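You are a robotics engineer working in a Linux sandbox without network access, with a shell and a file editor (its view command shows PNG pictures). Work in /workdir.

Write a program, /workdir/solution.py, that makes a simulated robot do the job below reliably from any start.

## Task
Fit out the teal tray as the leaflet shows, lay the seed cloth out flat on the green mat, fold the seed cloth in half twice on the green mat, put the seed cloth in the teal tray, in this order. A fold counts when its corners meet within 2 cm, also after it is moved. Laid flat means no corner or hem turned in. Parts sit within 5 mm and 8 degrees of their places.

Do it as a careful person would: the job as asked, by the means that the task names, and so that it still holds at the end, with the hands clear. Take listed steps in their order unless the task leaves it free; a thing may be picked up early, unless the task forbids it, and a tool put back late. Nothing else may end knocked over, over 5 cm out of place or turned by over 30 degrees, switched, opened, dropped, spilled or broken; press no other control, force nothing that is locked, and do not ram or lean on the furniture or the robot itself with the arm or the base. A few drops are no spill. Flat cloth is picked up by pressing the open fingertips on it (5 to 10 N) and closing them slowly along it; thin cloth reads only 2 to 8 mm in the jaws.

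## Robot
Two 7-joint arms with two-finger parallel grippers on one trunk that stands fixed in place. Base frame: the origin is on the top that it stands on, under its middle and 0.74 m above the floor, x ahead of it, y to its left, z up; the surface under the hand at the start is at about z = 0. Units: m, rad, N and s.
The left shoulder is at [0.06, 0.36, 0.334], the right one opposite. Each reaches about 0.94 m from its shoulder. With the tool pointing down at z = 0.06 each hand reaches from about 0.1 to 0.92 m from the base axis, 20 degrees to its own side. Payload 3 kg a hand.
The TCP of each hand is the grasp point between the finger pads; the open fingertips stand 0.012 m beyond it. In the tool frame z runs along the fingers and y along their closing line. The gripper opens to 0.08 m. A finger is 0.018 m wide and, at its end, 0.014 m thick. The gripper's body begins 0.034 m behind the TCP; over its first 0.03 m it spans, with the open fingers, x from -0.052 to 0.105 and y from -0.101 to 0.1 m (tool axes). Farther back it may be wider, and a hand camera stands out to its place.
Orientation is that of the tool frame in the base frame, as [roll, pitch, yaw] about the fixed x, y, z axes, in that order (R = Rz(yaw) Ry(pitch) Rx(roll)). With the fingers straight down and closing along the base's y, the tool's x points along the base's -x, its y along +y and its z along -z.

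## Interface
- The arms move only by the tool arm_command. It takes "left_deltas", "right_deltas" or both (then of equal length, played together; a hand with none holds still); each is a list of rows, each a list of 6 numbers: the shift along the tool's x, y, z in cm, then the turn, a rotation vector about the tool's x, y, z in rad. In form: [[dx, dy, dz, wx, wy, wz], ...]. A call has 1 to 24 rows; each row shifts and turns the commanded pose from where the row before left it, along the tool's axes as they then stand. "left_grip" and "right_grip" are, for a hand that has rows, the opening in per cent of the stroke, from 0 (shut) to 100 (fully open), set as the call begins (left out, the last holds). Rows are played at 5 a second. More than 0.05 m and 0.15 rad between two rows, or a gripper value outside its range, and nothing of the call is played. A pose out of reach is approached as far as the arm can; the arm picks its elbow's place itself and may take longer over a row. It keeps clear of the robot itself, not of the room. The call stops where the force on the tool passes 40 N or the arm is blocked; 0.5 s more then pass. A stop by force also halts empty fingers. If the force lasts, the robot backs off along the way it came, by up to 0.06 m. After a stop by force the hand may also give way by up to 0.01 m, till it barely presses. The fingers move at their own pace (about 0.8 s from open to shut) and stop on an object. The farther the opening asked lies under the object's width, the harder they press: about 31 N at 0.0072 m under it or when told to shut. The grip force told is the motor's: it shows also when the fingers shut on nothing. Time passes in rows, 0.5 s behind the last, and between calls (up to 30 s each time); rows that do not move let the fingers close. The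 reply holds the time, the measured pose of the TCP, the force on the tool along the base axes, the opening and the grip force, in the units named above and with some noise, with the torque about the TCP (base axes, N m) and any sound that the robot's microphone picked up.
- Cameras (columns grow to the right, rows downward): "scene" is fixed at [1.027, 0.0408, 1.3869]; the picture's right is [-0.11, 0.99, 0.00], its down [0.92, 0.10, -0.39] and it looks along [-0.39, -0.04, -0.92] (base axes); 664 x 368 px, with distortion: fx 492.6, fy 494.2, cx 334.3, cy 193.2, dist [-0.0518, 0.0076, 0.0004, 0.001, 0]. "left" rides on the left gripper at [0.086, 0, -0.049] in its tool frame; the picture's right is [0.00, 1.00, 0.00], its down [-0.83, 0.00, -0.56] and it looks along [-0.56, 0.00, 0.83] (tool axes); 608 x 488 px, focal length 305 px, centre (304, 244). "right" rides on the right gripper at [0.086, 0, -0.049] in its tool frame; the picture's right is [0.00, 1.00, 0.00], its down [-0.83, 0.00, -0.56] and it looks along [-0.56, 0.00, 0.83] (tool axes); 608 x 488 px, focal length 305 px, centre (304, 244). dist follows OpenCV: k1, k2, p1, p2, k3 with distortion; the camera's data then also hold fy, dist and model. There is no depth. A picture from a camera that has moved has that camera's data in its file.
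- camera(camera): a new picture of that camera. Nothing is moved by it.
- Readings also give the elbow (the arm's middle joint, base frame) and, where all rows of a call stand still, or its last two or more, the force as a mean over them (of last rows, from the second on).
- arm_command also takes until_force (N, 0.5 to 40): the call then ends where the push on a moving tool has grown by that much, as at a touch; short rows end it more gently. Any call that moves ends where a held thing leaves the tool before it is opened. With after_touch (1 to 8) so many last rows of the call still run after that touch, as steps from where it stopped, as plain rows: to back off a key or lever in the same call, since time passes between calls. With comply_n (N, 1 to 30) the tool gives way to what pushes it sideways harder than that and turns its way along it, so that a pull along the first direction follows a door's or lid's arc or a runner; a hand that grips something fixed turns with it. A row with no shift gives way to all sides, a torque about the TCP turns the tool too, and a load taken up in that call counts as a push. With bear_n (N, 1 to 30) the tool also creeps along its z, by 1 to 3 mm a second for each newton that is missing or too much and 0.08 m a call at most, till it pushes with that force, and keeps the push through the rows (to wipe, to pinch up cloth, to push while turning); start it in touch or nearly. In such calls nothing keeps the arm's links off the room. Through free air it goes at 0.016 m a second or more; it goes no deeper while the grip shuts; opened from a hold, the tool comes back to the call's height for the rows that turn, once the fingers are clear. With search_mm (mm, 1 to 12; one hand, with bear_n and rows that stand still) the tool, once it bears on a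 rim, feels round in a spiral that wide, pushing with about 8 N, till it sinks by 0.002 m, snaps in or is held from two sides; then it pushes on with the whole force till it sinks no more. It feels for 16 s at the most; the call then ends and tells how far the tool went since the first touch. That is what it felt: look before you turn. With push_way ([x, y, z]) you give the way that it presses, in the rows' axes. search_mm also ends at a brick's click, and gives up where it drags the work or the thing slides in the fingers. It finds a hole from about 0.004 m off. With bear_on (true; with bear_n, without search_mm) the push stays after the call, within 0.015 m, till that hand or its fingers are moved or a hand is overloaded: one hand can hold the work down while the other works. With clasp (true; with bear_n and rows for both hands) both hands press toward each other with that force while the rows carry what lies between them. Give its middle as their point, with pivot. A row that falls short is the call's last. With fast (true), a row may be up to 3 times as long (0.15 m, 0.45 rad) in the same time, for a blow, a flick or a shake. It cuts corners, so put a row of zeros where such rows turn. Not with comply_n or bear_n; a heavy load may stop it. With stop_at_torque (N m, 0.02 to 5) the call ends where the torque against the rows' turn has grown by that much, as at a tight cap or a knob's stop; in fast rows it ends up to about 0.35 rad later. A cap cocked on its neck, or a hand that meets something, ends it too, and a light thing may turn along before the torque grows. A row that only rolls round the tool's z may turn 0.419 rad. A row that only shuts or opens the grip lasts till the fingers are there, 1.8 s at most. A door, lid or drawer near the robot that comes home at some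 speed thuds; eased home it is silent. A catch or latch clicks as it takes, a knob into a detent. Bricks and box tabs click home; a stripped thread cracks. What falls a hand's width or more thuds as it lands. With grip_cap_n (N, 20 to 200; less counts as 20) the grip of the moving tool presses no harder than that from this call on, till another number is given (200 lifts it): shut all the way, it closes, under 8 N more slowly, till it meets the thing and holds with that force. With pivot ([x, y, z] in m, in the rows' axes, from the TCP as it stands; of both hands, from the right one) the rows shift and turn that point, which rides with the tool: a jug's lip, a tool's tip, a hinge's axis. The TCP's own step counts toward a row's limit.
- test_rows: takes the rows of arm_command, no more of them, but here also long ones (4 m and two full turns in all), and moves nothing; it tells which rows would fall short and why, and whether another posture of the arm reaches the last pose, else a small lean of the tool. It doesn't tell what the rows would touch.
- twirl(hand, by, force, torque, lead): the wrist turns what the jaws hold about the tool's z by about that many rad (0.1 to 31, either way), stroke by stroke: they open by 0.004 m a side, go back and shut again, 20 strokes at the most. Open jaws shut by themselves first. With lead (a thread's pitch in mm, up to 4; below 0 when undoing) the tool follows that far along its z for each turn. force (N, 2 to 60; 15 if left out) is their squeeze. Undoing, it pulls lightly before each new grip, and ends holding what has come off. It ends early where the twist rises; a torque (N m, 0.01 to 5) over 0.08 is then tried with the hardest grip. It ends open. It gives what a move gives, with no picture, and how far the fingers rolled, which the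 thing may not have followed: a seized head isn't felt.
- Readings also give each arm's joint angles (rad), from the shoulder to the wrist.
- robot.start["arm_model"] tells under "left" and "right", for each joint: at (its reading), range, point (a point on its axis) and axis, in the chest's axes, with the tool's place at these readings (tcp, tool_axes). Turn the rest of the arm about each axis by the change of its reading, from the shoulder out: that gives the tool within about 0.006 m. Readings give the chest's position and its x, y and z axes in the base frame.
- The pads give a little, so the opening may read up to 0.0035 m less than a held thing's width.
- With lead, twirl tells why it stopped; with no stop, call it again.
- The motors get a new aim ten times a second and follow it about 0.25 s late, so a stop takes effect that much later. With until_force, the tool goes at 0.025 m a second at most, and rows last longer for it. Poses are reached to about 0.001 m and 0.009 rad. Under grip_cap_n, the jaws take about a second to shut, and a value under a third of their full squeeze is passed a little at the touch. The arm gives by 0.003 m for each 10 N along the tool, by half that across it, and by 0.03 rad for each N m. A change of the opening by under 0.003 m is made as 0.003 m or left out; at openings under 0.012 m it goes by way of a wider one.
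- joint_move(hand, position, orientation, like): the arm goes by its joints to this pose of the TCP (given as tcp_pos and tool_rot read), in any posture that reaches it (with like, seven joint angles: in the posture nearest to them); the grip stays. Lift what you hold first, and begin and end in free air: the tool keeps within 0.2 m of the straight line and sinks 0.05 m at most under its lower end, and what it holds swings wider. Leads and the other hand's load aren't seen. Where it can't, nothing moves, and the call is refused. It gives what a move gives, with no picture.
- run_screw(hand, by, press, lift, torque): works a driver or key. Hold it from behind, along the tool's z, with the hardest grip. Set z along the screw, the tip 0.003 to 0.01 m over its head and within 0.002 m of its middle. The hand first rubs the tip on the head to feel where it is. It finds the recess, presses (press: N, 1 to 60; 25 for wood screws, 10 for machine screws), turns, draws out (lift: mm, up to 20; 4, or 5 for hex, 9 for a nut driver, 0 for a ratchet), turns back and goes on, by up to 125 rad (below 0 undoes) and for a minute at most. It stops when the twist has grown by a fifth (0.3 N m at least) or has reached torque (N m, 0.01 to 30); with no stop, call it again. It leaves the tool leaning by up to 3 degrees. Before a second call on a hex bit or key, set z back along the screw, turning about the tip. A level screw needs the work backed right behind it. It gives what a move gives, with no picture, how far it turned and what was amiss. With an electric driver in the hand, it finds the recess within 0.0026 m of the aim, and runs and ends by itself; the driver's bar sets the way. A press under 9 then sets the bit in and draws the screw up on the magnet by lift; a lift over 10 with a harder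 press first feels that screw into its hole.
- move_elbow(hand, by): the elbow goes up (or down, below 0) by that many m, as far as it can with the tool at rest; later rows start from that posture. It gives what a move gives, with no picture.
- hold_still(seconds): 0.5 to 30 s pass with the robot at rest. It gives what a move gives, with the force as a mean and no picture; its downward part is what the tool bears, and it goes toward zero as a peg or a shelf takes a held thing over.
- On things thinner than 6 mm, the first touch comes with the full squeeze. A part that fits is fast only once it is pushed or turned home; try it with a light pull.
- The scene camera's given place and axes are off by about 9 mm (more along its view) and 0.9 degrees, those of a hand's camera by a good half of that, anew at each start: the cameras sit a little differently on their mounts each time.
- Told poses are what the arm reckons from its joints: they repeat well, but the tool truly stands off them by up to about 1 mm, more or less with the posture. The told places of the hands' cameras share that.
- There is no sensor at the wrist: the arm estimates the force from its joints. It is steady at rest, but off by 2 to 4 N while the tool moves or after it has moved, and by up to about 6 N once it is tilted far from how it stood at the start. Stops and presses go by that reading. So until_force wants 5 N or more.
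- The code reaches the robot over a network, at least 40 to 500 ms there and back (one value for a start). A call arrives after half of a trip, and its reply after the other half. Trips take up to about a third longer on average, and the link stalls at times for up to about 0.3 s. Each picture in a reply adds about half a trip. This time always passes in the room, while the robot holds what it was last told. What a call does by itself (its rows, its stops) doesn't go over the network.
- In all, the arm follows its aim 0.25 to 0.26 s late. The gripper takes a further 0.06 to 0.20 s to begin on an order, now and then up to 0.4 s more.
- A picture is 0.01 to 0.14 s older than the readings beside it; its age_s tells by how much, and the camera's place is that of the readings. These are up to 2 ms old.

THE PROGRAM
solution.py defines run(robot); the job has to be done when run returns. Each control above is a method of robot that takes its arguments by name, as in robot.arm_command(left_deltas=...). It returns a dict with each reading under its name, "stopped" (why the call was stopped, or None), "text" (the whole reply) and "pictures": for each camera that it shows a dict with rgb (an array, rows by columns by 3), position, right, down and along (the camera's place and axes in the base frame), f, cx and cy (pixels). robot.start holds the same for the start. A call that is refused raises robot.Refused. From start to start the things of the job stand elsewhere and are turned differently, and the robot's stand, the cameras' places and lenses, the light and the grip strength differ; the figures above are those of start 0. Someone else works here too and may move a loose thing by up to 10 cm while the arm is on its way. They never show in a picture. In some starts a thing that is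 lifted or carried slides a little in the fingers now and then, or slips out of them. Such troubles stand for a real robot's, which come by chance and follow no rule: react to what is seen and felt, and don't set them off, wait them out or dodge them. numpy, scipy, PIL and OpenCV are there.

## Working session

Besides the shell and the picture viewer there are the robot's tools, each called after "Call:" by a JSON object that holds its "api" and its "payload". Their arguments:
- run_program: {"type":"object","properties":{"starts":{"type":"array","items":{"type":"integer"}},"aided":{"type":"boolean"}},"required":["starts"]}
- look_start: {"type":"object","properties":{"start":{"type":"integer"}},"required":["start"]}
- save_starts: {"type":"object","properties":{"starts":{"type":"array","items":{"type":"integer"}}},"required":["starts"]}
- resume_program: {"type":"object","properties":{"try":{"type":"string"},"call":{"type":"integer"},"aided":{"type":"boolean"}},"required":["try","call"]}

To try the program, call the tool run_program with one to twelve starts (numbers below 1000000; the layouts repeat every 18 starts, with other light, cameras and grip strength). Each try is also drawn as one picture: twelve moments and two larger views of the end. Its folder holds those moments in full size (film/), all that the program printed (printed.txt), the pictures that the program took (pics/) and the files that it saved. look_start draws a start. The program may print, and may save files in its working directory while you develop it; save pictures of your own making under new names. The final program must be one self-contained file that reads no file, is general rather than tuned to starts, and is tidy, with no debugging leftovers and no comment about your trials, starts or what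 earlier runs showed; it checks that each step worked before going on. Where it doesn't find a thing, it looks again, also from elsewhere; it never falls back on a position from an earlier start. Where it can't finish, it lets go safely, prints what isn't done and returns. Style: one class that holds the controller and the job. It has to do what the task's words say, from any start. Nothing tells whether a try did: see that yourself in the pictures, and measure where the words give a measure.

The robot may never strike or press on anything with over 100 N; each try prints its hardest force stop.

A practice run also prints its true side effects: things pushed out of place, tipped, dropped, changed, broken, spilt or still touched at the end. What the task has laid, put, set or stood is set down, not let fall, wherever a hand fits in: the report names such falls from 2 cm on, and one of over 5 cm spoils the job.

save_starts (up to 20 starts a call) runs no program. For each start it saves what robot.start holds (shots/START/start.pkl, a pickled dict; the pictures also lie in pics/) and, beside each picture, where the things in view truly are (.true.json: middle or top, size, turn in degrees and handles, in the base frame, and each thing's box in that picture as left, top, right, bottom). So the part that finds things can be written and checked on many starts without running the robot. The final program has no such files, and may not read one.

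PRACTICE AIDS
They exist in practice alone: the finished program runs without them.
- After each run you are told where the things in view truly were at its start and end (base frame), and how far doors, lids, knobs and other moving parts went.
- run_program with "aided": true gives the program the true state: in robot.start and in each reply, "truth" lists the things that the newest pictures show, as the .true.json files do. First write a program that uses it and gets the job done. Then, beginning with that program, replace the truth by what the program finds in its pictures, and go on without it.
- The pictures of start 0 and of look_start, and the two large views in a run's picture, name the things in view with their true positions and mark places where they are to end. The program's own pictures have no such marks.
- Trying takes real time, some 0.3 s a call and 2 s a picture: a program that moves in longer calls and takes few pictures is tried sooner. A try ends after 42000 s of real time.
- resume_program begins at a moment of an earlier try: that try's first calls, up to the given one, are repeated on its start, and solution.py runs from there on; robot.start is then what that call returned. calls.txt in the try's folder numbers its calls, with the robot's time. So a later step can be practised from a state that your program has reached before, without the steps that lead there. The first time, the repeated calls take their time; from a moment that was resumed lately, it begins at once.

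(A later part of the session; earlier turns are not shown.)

View /tmp/c.png

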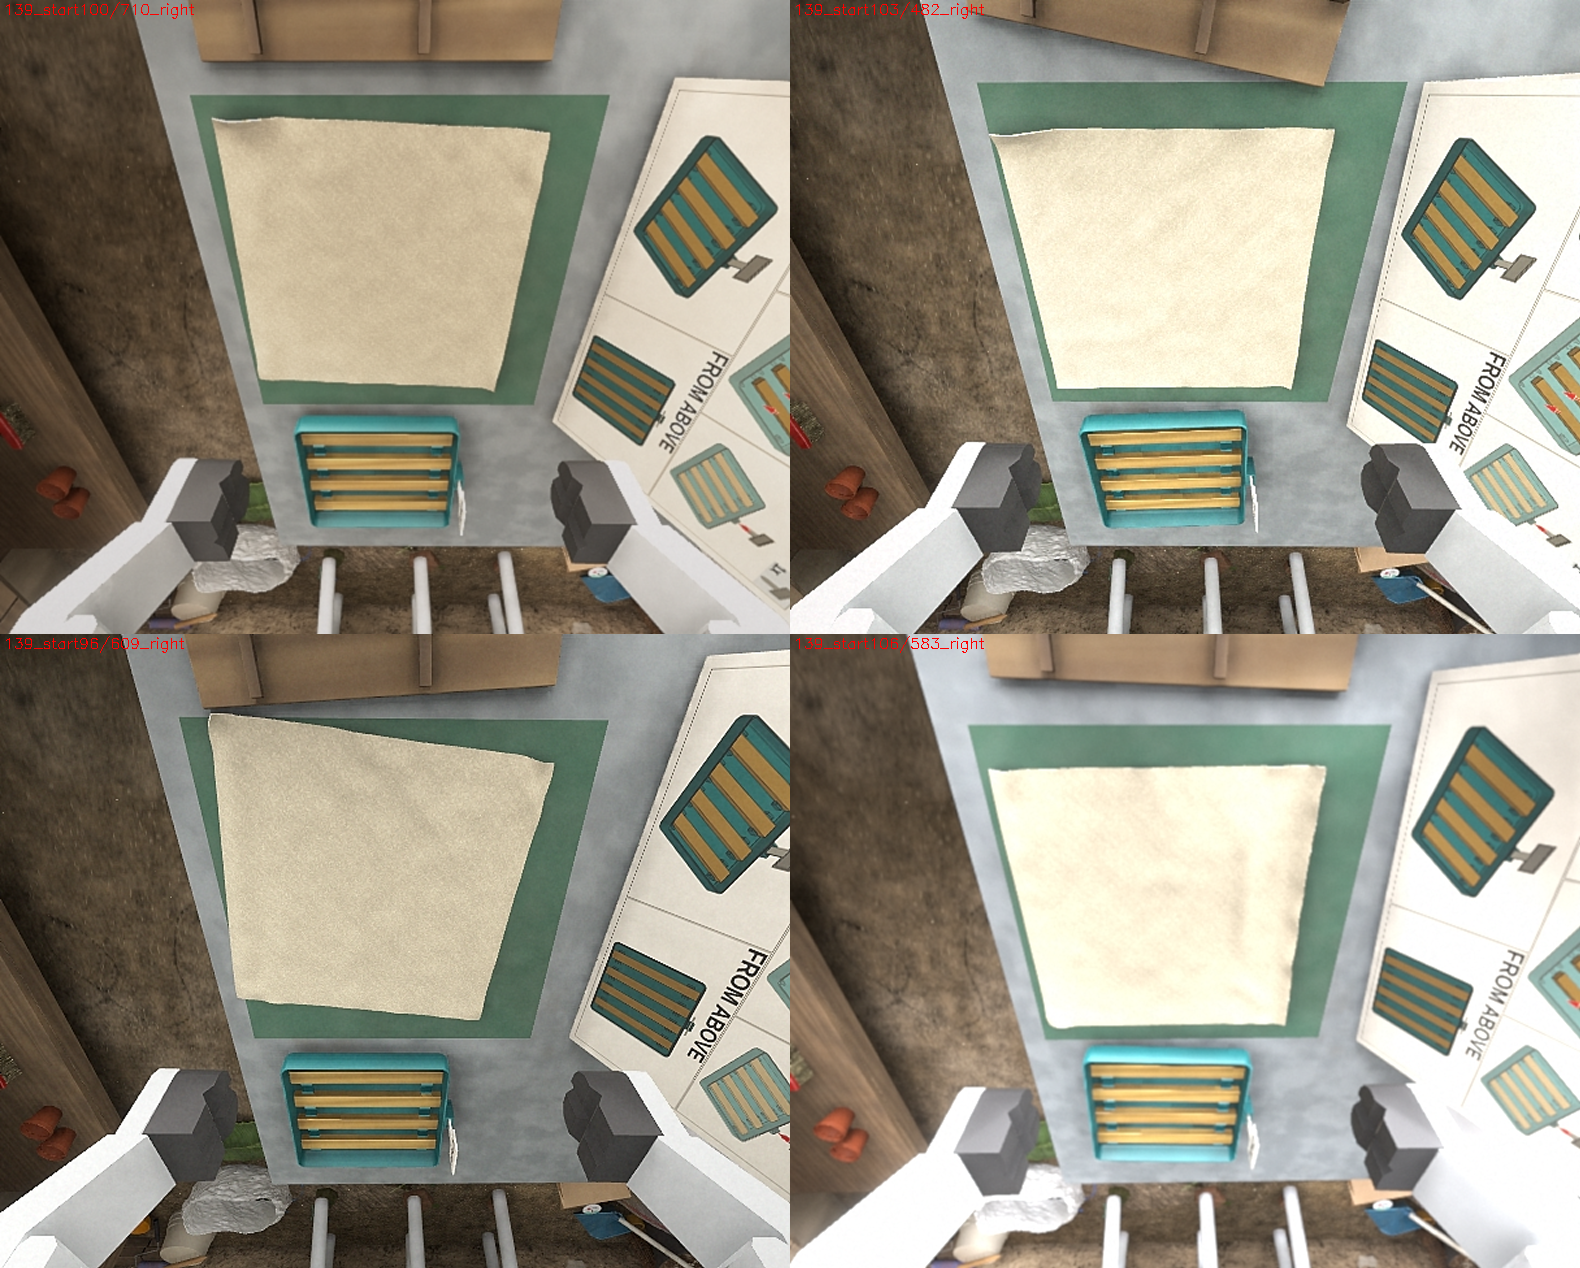

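View /tmp/d.png

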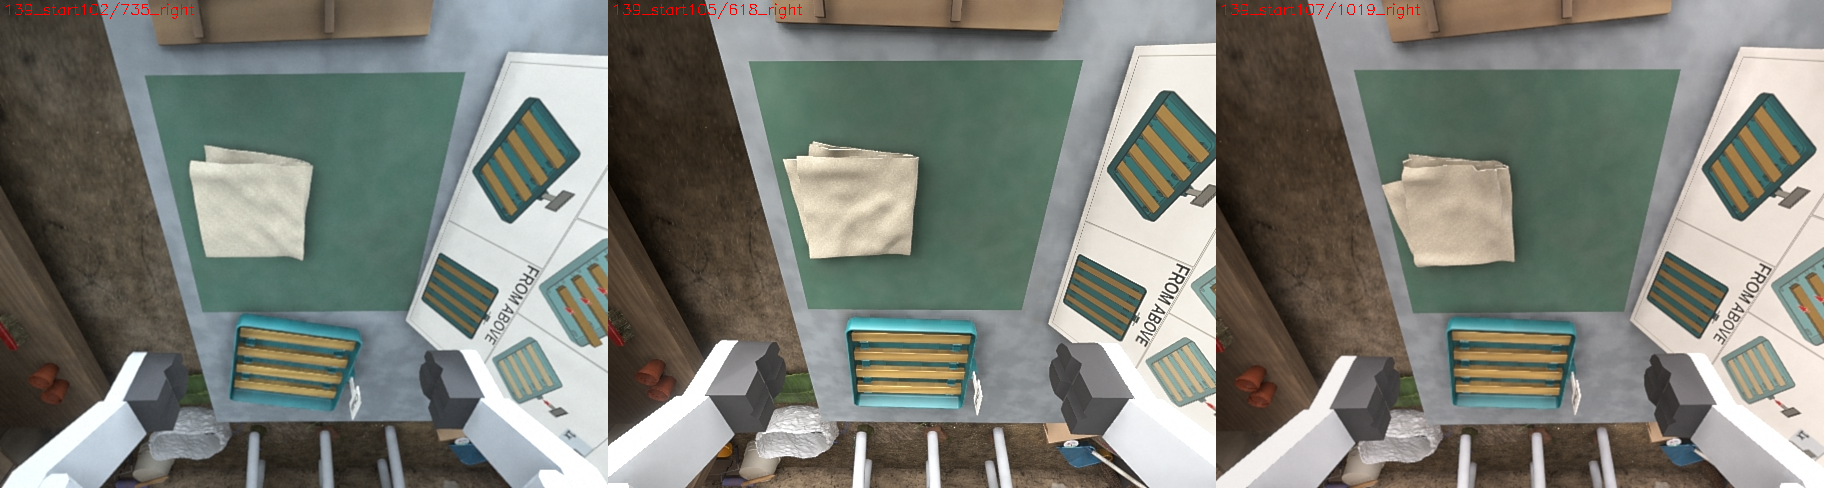

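Call:
{"api": "run_program", "payload": {"starts": [108,109,110,111,112,113,114,115,116,117,118,119]}}

```text
start 108: the program ran to its end; ended at 2238 s after 1103 calls; force stops 0; side effects: none; picture: runs/140_start108/film.png
truly, at the start (base frame, m): teal tray middle [0.513, 0.325, 0.016], turned 94.0 degrees; bamboo lath middle [0.463, -0.451, 0.012], turned 130.0 degrees; bamboo lath middle [0.539, -0.345, 0.022], turned 89.0 degrees; bamboo lath middle [0.54, -0.291, 0.022], turned 89.0 degrees; bamboo lath middle [0.484, -0.207, 0.01], turned -92.0 degrees; white seed label middle [0.371, -0.285, 0.049], turned 89.0 degrees; seed cloth middle [0.461, -0.041, 0.025], its own corners [[0.562, -0.03, 0.008], [0.491, -0.025, 0.001], [0.372, -0.034, 0.001], [0.482, -0.079, 0.03]], 14% lying open; green mat top [0.51, 0.005, 0.0], turned 90.0 degrees; teal tray top [0.519, 0.325, 0.016], turned 94.0 degrees; parts board middle [0.51, -0.318, 0.014], turned 89.0 degrees; leaflet middle [0.202, 0.034, 0.133], turned 77.0 degrees
truly, at the end (base frame, m): teal tray middle [0.512, 0.326, 0.016], turned 94.0 degrees; bamboo lath middle [0.519, 0.301, 0.01], turned 94.0 degrees; bamboo lath middle [0.517, 0.353, 0.01], turned 94.0 degrees; bamboo lath middle [0.512, 0.405, 0.01], turned 94.0 degrees; bamboo lath middle [0.523, 0.249, 0.01], turned -86.0 degrees; white seed label middle [0.397, 0.318, 0.053], turned 94.0 degrees; seed cloth middle [0.516, 0.328, 0.021], its own corners [[0.591, 0.257, 0.019], [0.588, 0.261, 0.026], [0.601, 0.261, 0.02], [0.597, 0.261, 0.019]], 25% lying open; green mat top [0.51, 0.005, 0.0], turned 90.0 degrees; teal tray top [0.519, 0.327, 0.016], turned 94.0 degrees; parts board middle [0.51,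 -0.318, 0.014], turned 89.0 degrees; leaflet middle [0.202, 0.034, 0.133], turned 77.0 degrees

start 109: the program ran to its end; ended at 1497 s after 824 calls; force stops 0; side effects: none; picture: runs/140_start109/film.png
truly, at the start (base frame, m): teal tray middle [0.537, 0.33, 0.016], turned 84.0 degrees; bamboo lath middle [0.475, -0.436, 0.006], turned -90.0 degrees; bamboo lath middle [0.56, -0.337, 0.022], turned 90.0 degrees; bamboo lath middle [0.56, -0.283, 0.022], turned 90.0 degrees; bamboo lath middle [0.457, -0.2, 0.01], turned 90.0 degrees; white seed label middle [0.391, -0.28, 0.049], turned 90.0 degrees; seed cloth middle [0.449, -0.056, 0.022], its own corners [[0.538, -0.081, 0.011], [0.474, -0.035, 0.001], [0.375, -0.03, 0.001], [0.477, -0.103, 0.001]], 15% lying open; green mat top [0.51, 0.005, 0.0], turned 90.0 degrees; teal tray top [0.544, 0.33, 0.016], turned 84.0 degrees; parts board middle [0.53, -0.31, 0.014], turned 90.0 degrees; leaflet middle [0.187, -0.035, 0.133], turned 99.0 degrees
truly, at the end (base frame, m): teal tray middle [0.537, 0.33, 0.016], turned 84.0 degrees; bamboo lath middle [0.537, 0.252, 0.01], turned -96.0 degrees; bamboo lath middle [0.552, 0.408, 0.01], turned 84.0 degrees; bamboo lath middle [0.545, 0.356, 0.01], turned 84.0 degrees; bamboo lath middle [0.541, 0.305, 0.01], turned 84.0 degrees; white seed label middle [0.422, 0.342, 0.053], turned 84.0 degrees; seed cloth middle [0.539, 0.331, 0.022], its own corners [[0.61, 0.252, 0.022], [0.611, 0.254, 0.023], [0.609, 0.252, 0.025], [0.601, 0.251, 0.018]], 25% lying open; green mat top [0.51, 0.005, 0.0], turned 90.0 degrees; teal tray top [0.543, 0.33, 0.016], turned 84.0 degrees; parts board middle [0.53, -0.31, 0.014], turned 90.0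 degrees

start 110: the program ran to its end; ended at 732 s after 406 calls; force stops 0; side effects: none; picture: runs/140_start110/film.png
truly, at the start (base frame, m): teal tray middle [0.536, 0.38, 0.016], turned 88.0 degrees; bamboo lath middle [0.459, -0.391, 0.006], turned -82.0 degrees; bamboo lath middle [0.56, -0.287, 0.022], turned 90.0 degrees; bamboo lath middle [0.56, -0.233, 0.022], turned 90.0 degrees; bamboo lath middle [0.537, -0.169, 0.022], turned -90.0 degrees; white seed label middle [0.391, -0.23, 0.049], turned 90.0 degrees; seed cloth middle [0.506, 0.066, 0.024], its own corners [[0.611, 0.073, 0.005], [0.519, 0.092, 0.001], [0.425, 0.088, 0.001], [0.503, 0.024, 0.001]], 16% lying open; teal tray top [0.542, 0.38, 0.016], turned 88.0 degrees; parts board middle [0.53, -0.26, 0.014], turned 90.0 degrees
truly, at the end (base frame, m): teal tray middle [0.535, 0.38, 0.016], turned 88.0 degrees; bamboo lath middle [0.538, 0.302, 0.01], turned -92.0 degrees; bamboo lath middle [0.542, 0.355, 0.01], turned 88.0 degrees; bamboo lath middle [0.545, 0.459, 0.01], turned 88.0 degrees; bamboo lath middle [0.542, 0.407, 0.01], turned 88.0 degrees; white seed label middle [0.419, 0.383, 0.053], turned 88.0 degrees; seed cloth middle [0.544, 0.38, 0.021], its own corners [[0.618, 0.308, 0.019], [0.625, 0.315, 0.017], [0.628, 0.312, 0.018], [0.618, 0.311, 0.022]], 26% lying open; green mat top [0.51, 0.055, 0.0], turned 90.0 degrees; teal tray top [0.542, 0.38, 0.016], turned 88.0 degrees; parts board middle [0.53, -0.26, 0.014], turned 90.0 degrees

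start 111: the program ran to its end; ended at 882 s after 485 calls; force stops 0; side effects: none; picture: runs/140_start111/film.png
truly, at the start (base frame, m): teal tray middle [0.552, 0.326, 0.016], turned 78.0 degrees; bamboo lath middle [0.406, -0.376, 0.018], turned 65.0 degrees; bamboo lath middle [0.549, -0.34, 0.022], turned 79.0 degrees; bamboo lath middle [0.559, -0.287, 0.022], turned 79.0 degrees; bamboo lath middle [0.586, -0.208, 0.015], turned -88.0 degrees; white seed label middle [0.393, -0.252, 0.049], turned 79.0 degrees; seed cloth middle [0.453, -0.013, 0.026], its own corners [[0.55, 0.013, 0.021], [0.487, 0.009, 0.001], [0.355, -0.012, 0.001], [0.481, -0.047, 0.016]], 15% lying open; green mat top [0.51, 0.005, 0.0], turned 90.0 degrees; teal tray top [0.559, 0.324, 0.016], turned 78.0 degrees; parts board middle [0.524, -0.308, 0.014], turned 79.0 degrees
truly, at the end (base frame, m): teal tray middle [0.552, 0.325, 0.016], turned 78.0 degrees; bamboo lath middle [0.552, 0.299, 0.01], turned 78.0 degrees; bamboo lath middle [0.543, 0.248, 0.01], turned 78.0 degrees; bamboo lath middle [0.564, 0.349, 0.01], turned 78.0 degrees; bamboo lath middle [0.575, 0.4, 0.01], turned -103.0 degrees; white seed label middle [0.439, 0.35, 0.053], turned 78.0 degrees; seed cloth middle [0.556, 0.323, 0.021], its own corners [[0.619, 0.237, 0.019], [0.611, 0.238, 0.018], [0.614, 0.235, 0.022], [0.619, 0.237, 0.021]], 25% lying open; green mat top [0.51, 0.005, 0.0], turned 90.0 degrees; teal tray top [0.559, 0.324, 0.016], turned 78.0 degrees; parts board middle [0.524, -0.308, 0.014], turned 79.0 degrees; leaflet middle [0.197, 0.028, 0.133], turned 91.0 degrees

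start 112: the program ran to its end; ended at 423 s after 226 calls; force stops 0; side effects: none; picture: runs/140_start112/film.png
truly, at the start (base frame, m): teal tray middle [0.522, 0.372, 0.016], turned 94.0 degrees; bamboo lath middle [0.356, -0.233, 0.006], turned 4.0 degrees; bamboo lath middle [0.56, -0.287, 0.022], turned 90.0 degrees; bamboo lath middle [0.56, -0.233, 0.022], turned 90.0 degrees; bamboo lath middle [0.577, -0.146, 0.012], turned 175.0 degrees; white seed label middle [0.391, -0.23, 0.049], turned 90.0 degrees; seed cloth middle [0.447, 0.104, 0.026], its own corners [[0.55, 0.122, 0.013], [0.466, 0.117, 0.001], [0.357, 0.12, 0.001], [0.464, 0.063, 0.04]], 15% lying open; green mat top [0.51, 0.055, 0.0], turned 90.0 degrees; teal tray top [0.528, 0.372, 0.016], turned 94.0 degrees; parts board middle [0.53, -0.26, 0.014], turned 90.0 degrees; leaflet middle [0.176, 0.078, 0.133], turned 85.0 degrees
truly, at the end (base frame, m): teal tray middle [0.522, 0.372, 0.016], turned 94.0 degrees; bamboo lath middle [0.526, 0.399, 0.01], turned 94.0 degrees; bamboo lath middle [0.56, -0.292, 0.022], turned 94.0 degrees; bamboo lath middle [0.558, -0.258, 0.022], turned -89.0 degrees; bamboo lath middle [0.522, 0.451, 0.01], turned -86.0 degrees; white seed label middle [0.391, -0.23, 0.049], turned 90.0 degrees; seed cloth middle [0.447, 0.104, 0.026], its own corners [[0.55, 0.122, 0.013], [0.466, 0.117, 0.001], [0.357, 0.12, 0.001], [0.464, 0.063, 0.04]], 15% lying open; green mat top [0.51, 0.055, 0.0], turned 90.0 degrees; teal tray top [0.528, 0.373, 0.016], turned 94.0 degrees; parts board middle [0.53, -0.26, 0.014], turned 90.0 degrees
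Stopped, because a lath could not be taken. Not done: fit out the tray; lay the cloth flat; fold the cloth twice; put the cloth in the tray.

start 113: the program ran to its end; ended at 1839 s after 1009 calls; force stops 0; side effects: none; picture: runs/140_start113/film.png
truly, at the start (base frame, m): teal tray middle [0.509, 0.225, 0.016], turned 83.0 degrees; bamboo lath middle [0.424, -0.535, 0.011], turned 61.0 degrees; bamboo lath middle [0.519, -0.441, 0.022], turned 84.0 degrees; bamboo lath middle [0.525, -0.387, 0.022], turned 84.0 degrees; bamboo lath middle [0.422, -0.312, 0.019], turned -98.0 degrees; white seed label middle [0.357, -0.366, 0.049], turned 84.0 degrees; seed cloth middle [0.474, -0.092, 0.021], its own corners [[0.575, -0.084, 0.012], [0.502, -0.07, 0.001], [0.387, -0.08, 0.001], [0.489, -0.13, 0.001]], 17% lying open; green mat top [0.51, -0.095, 0.0], turned 90.0 degrees; teal tray top [0.515, 0.224, 0.016], turned 83.0 degrees; parts board middle [0.492, -0.411, 0.014], turned 84.0 degrees; leaflet middle [0.183, -0.076, 0.133], turned 94.0 degrees
truly, at the end (base frame, m): teal tray middle [0.508, 0.225, 0.016], turned 83.0 degrees; bamboo lath middle [0.504, 0.146, 0.01], turned -97.0 degrees; bamboo lath middle [0.511, 0.198, 0.01], turned -97.0 degrees; bamboo lath middle [0.517, 0.249, 0.01], turned -97.0 degrees; bamboo lath middle [0.524, 0.302, 0.01], turned 83.0 degrees; white seed label middle [0.394, 0.239, 0.053], turned 83.0 degrees; seed cloth middle [0.514, 0.229, 0.022], its own corners [[0.587, 0.15, 0.016], [0.579, 0.148, 0.017], [0.585, 0.154, 0.03], [0.587, 0.155, 0.029]], 25% lying open; green mat top [0.51, -0.095, 0.0], turned 90.0 degrees; teal tray top [0.515, 0.224, 0.016], turned 83.0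 degrees; parts board middle [0.492, -0.411, 0.014], turned 84.0 degrees; leaflet middle [0.183, -0.076, 0.133], turned 94.0 degrees

start 114: the program ran to its end; ended at 1006 s after 537 calls; force stops 0; side effects: none; picture: runs/140_start114/film.png
truly, at the start (base frame, m): teal tray middle [0.542, 0.334, 0.016], turned 89.0 degrees; bamboo lath middle [0.52, -0.45, 0.011], turned 40.0 degrees; bamboo lath middle [0.563, -0.325, 0.022], turned 94.0 degrees; bamboo lath middle [0.559, -0.271, 0.022], turned 94.0 degrees; bamboo lath middle [0.582, -0.175, 0.011], turned 85.0 degrees; white seed label middle [0.391, -0.279, 0.049], turned 94.0 degrees; seed cloth middle [0.52, 0.046, 0.025], its own corners [[0.619, 0.007, 0.027], [0.556, 0.053, 0.001], [0.426, 0.064, 0.001], [0.55, 0.011, 0.037]], 15% lying open; green mat top [0.51, 0.005, 0.0], turned 90.0 degrees; teal tray top [0.549, 0.334, 0.016], turned 89.0 degrees; parts board middle [0.531, -0.3, 0.014], turned 94.0 degrees; leaflet middle [0.166, -0.018, 0.133], turned 88.0 degrees
truly, at the end (base frame, m): teal tray middle [0.542, 0.336, 0.016], turned 89.0 degrees; bamboo lath middle [0.547, 0.258, 0.01], turned 89.0 degrees; bamboo lath middle [0.55, 0.361, 0.01], turned -91.0 degrees; bamboo lath middle [0.549, 0.415, 0.01], turned -91.0 degrees; bamboo lath middle [0.549, 0.309, 0.01], turned -91.0 degrees; white seed label middle [0.427, 0.337, 0.053], turned 89.0 degrees; seed cloth middle [0.544, 0.335, 0.021], its own corners [[0.624, 0.264, 0.025], [0.616, 0.261, 0.026], [0.617, 0.259, 0.019], [0.622, 0.267, 0.023]], 25% lying open; green mat top [0.51, 0.005, 0.0], turned 90.0 degrees; teal tray top [0.549, 0.336, 0.016], turned 89.0 degrees; parts board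 middle [0.531, -0.3, 0.014], turned 94.0 degrees

start 115: the program ran to its end; ended at 938 s after 511 calls; force stops 0; side effects: none; picture: runs/140_start115/film.png
truly, at the start (base frame, m): teal tray middle [0.508, 0.233, 0.016], turned 88.0 degrees; bamboo lath middle [0.456, -0.515, 0.018], turned 108.0 degrees; bamboo lath middle [0.548, -0.435, 0.022], turned 89.0 degrees; bamboo lath middle [0.549, -0.381, 0.022], turned 89.0 degrees; bamboo lath middle [0.512, -0.314, 0.022], turned 94.0 degrees; seed cloth middle [0.515, -0.073, 0.024], its own corners [[0.618, -0.055, 0.026], [0.548, -0.05, 0.001], [0.447, -0.044, 0.001], [0.551, -0.106, 0.001]], 15% lying open; green mat top [0.51, -0.095, 0.0], turned 90.0 degrees; teal tray top [0.515, 0.232, 0.016], turned 88.0 degrees; parts board middle [0.519, -0.408, 0.014], turned 89.0 degrees; leaflet middle [0.195, -0.077, 0.133], turned 90.0 degrees
truly, at the end (base frame, m): teal tray middle [0.508, 0.236, 0.016], turned 87.0 degrees; bamboo lath middle [0.511, 0.158, 0.01], turned -93.0 degrees; bamboo lath middle [0.513, 0.21, 0.01], turned 87.0 degrees; bamboo lath middle [0.517, 0.262, 0.01], turned 87.0 degrees; bamboo lath middle [0.519, 0.314, 0.01], turned 87.0 degrees; white seed label middle [0.393, 0.239, 0.053], turned 87.0 degrees; seed cloth middle [0.511, 0.236, 0.021], its own corners [[0.585, 0.161, 0.018], [0.578, 0.159, 0.018], [0.582, 0.16, 0.022], [0.585, 0.16, 0.02]], 25% lying open; green mat top [0.51, -0.095, 0.0], turned 90.0 degrees; teal tray top [0.515, 0.235, 0.016], turned 87.0 degrees; parts board middle [0.518, -0.404, 0.014], turned 88.0 degrees; leaflet middle [0.195, -0.077, 0.133], turned 90.0 degrees

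start 116: the program ran to its end; ended at 542 s after 313 calls; force stops 0; side effects: none; picture: runs/140_start116/film.png
truly, at the start (base frame, m): teal tray middle [0.53, 0.331, 0.016], turned 84.0 degrees; bamboo lath middle [0.58, -0.466, 0.016], turned 148.0 degrees; bamboo lath middle [0.547, -0.345, 0.022], turned 94.0 degrees; bamboo lath middle [0.543, -0.291, 0.022], turned 94.0 degrees; bamboo lath middle [0.599, -0.211, 0.016], turned 101.0 degrees; white seed label middle [0.374, -0.3, 0.049], turned 94.0 degrees; seed cloth middle [0.433, 0.049, 0.026], its own corners [[0.541, 0.042, 0.011], [0.457, 0.052, 0.002], [0.346, 0.091, 0.001], [0.447, 0.005, 0.024]], 15% lying open; green mat top [0.51, 0.005, 0.0], turned 90.0 degrees; teal tray top [0.537, 0.33, 0.016], turned 84.0 degrees; parts board middle [0.515, -0.32, 0.014], turned 94.0 degrees; leaflet middle [0.196, -0.021, 0.133], turned 81.0 degrees
truly, at the end (base frame, m): teal tray middle [0.53, 0.332, 0.016], turned 84.0 degrees; bamboo lath middle [0.502, -0.113, 0.012], turned 83.0 degrees; bamboo lath middle [0.54, 0.357, 0.01], turned 84.0 degrees; bamboo lath middle [0.534, 0.305, 0.01], turned -96.0 degrees; bamboo lath middle [0.544, 0.408, 0.01], turned 84.0 degrees; white seed label middle [0.374, -0.3, 0.049], turned 94.0 degrees; seed cloth middle [0.433, 0.049, 0.026], its own corners [[0.541, 0.042, 0.011], [0.457, 0.052, 0.002], [0.346, 0.091, 0.001], [0.447, 0.005, 0.024]], 15% lying open; green mat top [0.51, 0.005, 0.0], turned 90.0 degrees; teal tray top [0.537, 0.331, 0.016], turned 84.0 degrees; parts board middle [0.515, -0.32, 0.014], turned 94.0 degrees; leaflet middle [0.196, -0.021, 0.133], turned 81.0 degrees
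Stopped, because the lath is no longer where it was seen. Not done: fit out the tray; lay the cloth flat; fold the cloth twice; put the cloth in the tray.

start 117: the program ran to its end; ended at 935 s after 437 calls; force stops 0; side effects: none; picture: runs/140_start117/film.png
truly, at the start (base frame, m): teal tray middle [0.514, 0.329, 0.016], turned 95.0 degrees; bamboo lath middle [0.581, -0.47, 0.011], turned -138.0 degrees; bamboo lath middle [0.539, -0.342, 0.022], turned 90.0 degrees; bamboo lath middle [0.539, -0.288, 0.022], turned 90.0 degrees; bamboo lath middle [0.509, -0.213, 0.016], turned 76.0 degrees; white seed label middle [0.37, -0.286, 0.049], turned 90.0 degrees; seed cloth middle [0.452, -0.017, 0.021], its own corners [[0.558, -0.043, 0.018], [0.473, -0.025, 0.001], [0.359, -0.014, 0.001], [0.484, -0.042, 0.034]], 17% lying open; green mat top [0.51, 0.005, 0.0], turned 90.0 degrees; teal tray top [0.521, 0.33, 0.016], turned 95.0 degrees; parts board middle [0.509, -0.315, 0.014], turned 90.0 degrees; leaflet middle [0.163, -0.013, 0.133], turned 91.0 degrees
truly, at the end (base frame, m): teal tray middle [0.512, 0.332, 0.016], turned 96.0 degrees; bamboo lath middle [0.526, 0.254, 0.01], turned -84.0 degrees; bamboo lath middle [0.521, 0.307, 0.01], turned 96.0 degrees; bamboo lath middle [0.51, 0.41, 0.01], turned 96.0 degrees; bamboo lath middle [0.515, 0.359, 0.01], turned 96.0 degrees; white seed label middle [0.397, 0.32, 0.053], turned 96.0 degrees; seed cloth middle [0.52, 0.338, 0.021], its own corners [[0.603, 0.273, 0.017], [0.609, 0.283, 0.02], [0.613, 0.282, 0.022], [0.603, 0.279, 0.022]], 25% lying open; green mat top [0.51, 0.005, 0.0], turned 90.0 degrees; teal tray top [0.519, 0.332, 0.016], turned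 96.0 degrees; parts board middle [0.509, -0.315, 0.014], turned 90.0 degrees

start 118: the program ran to its end; ended at 1038 s after 511 calls; force stops 0; side effects: none; picture: runs/140_start118/film.png
truly, at the start (base frame, m): teal tray middle [0.533, 0.38, 0.016], turned 90.0 degrees; bamboo lath middle [0.497, -0.38, 0.006], turned -90.0 degrees; bamboo lath middle [0.56, -0.287, 0.022], turned 90.0 degrees; bamboo lath middle [0.56, -0.233, 0.022], turned 90.0 degrees; bamboo lath middle [0.326, -0.303, 0.006], turned -13.0 degrees; white seed label middle [0.391, -0.23, 0.049], turned 90.0 degrees; seed cloth middle [0.478, 0.079, 0.027], its own corners [[0.579, 0.058, 0.011], [0.503, 0.089, 0.001], [0.398, 0.093, 0.001], [0.481, 0.034, 0.029]], 14% lying open; green mat top [0.51, 0.055, 0.0], turned 90.0 degrees; teal tray top [0.54, 0.38, 0.016], turned 90.0 degrees; parts board middle [0.53, -0.26, 0.014], turned 90.0 degrees
truly, at the end (base frame, m): teal tray middle [0.533, 0.379, 0.016], turned 90.0 degrees; bamboo lath middle [0.539, 0.302, 0.01], turned -90.0 degrees; bamboo lath middle [0.537, 0.406, 0.01], turned 90.0 degrees; bamboo lath middle [0.539, 0.457, 0.01], turned 90.0 degrees; bamboo lath middle [0.539, 0.354, 0.01], turned 90.0 degrees; white seed label middle [0.418, 0.378, 0.053], turned 90.0 degrees; seed cloth middle [0.532, 0.382, 0.022], its own corners [[0.605, 0.308, 0.017], [0.6, 0.311, 0.024], [0.614, 0.31, 0.023], [0.613, 0.316, 0.021]], 25% lying open; green mat top [0.51, 0.055, 0.0], turned 90.0 degrees; teal tray top [0.54, 0.379, 0.016], turned 90.0 degrees; parts board middle [0.53, -0.26, 0.014], turned 90.0 degrees

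start 119: the program ran to its end; ended at 2228 s after 1025 calls; force stops 0; side effects: none; picture: runs/140_start119/film.png
truly, at the start (base frame, m): teal tray middle [0.529, 0.371, 0.016], turned 83.0 degrees; bamboo lath middle [0.586, -0.407, 0.006], turned -100.0 degrees; bamboo lath middle [0.56, -0.287, 0.022], turned 90.0 degrees; bamboo lath middle [0.56, -0.233, 0.022], turned 90.0 degrees; bamboo lath middle [0.56, -0.179, 0.022], turned 90.0 degrees; white seed label middle [0.391, -0.23, 0.049], turned 90.0 degrees; seed cloth middle [0.515, 0.068, 0.025], its own corners [[0.613, 0.069, 0.009], [0.547, 0.085, 0.001], [0.436, 0.126, 0.001], [0.526, 0.015, 0.001]], 16% lying open; green mat top [0.51, 0.055, 0.0], turned 90.0 degrees; teal tray top [0.536, 0.371, 0.016], turned 83.0 degrees; parts board middle [0.53, -0.26, 0.014], turned 90.0 degrees; leaflet middle [0.196, 0.027, 0.133], turned 100.0 degrees
truly, at the end (base frame, m): teal tray middle [0.529, 0.375, 0.016], turned 83.0 degrees; bamboo lath middle [0.532, 0.349, 0.01], turned -97.0 degrees; bamboo lath middle [0.525, 0.298, 0.01], turned 83.0 degrees; bamboo lath middle [0.546, 0.452, 0.01], turned 83.0 degrees; bamboo lath middle [0.54, 0.4, 0.01], turned 83.0 degrees; white seed label middle [0.415, 0.389, 0.053], turned 83.0 degrees; seed cloth middle [0.532, 0.374, 0.021], its own corners [[0.599, 0.292, 0.017], [0.597, 0.297, 0.024], [0.605, 0.297, 0.025], [0.606, 0.298, 0.023]], 25% lying open; green mat top [0.51, 0.055, 0.0], turned 90.0 degrees; teal tray top [0.536, 0.374, 0.016], turned 83.0 degrees; parts board middle [0.53, -0.26, 0.014], turned 90.0 degrees
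```

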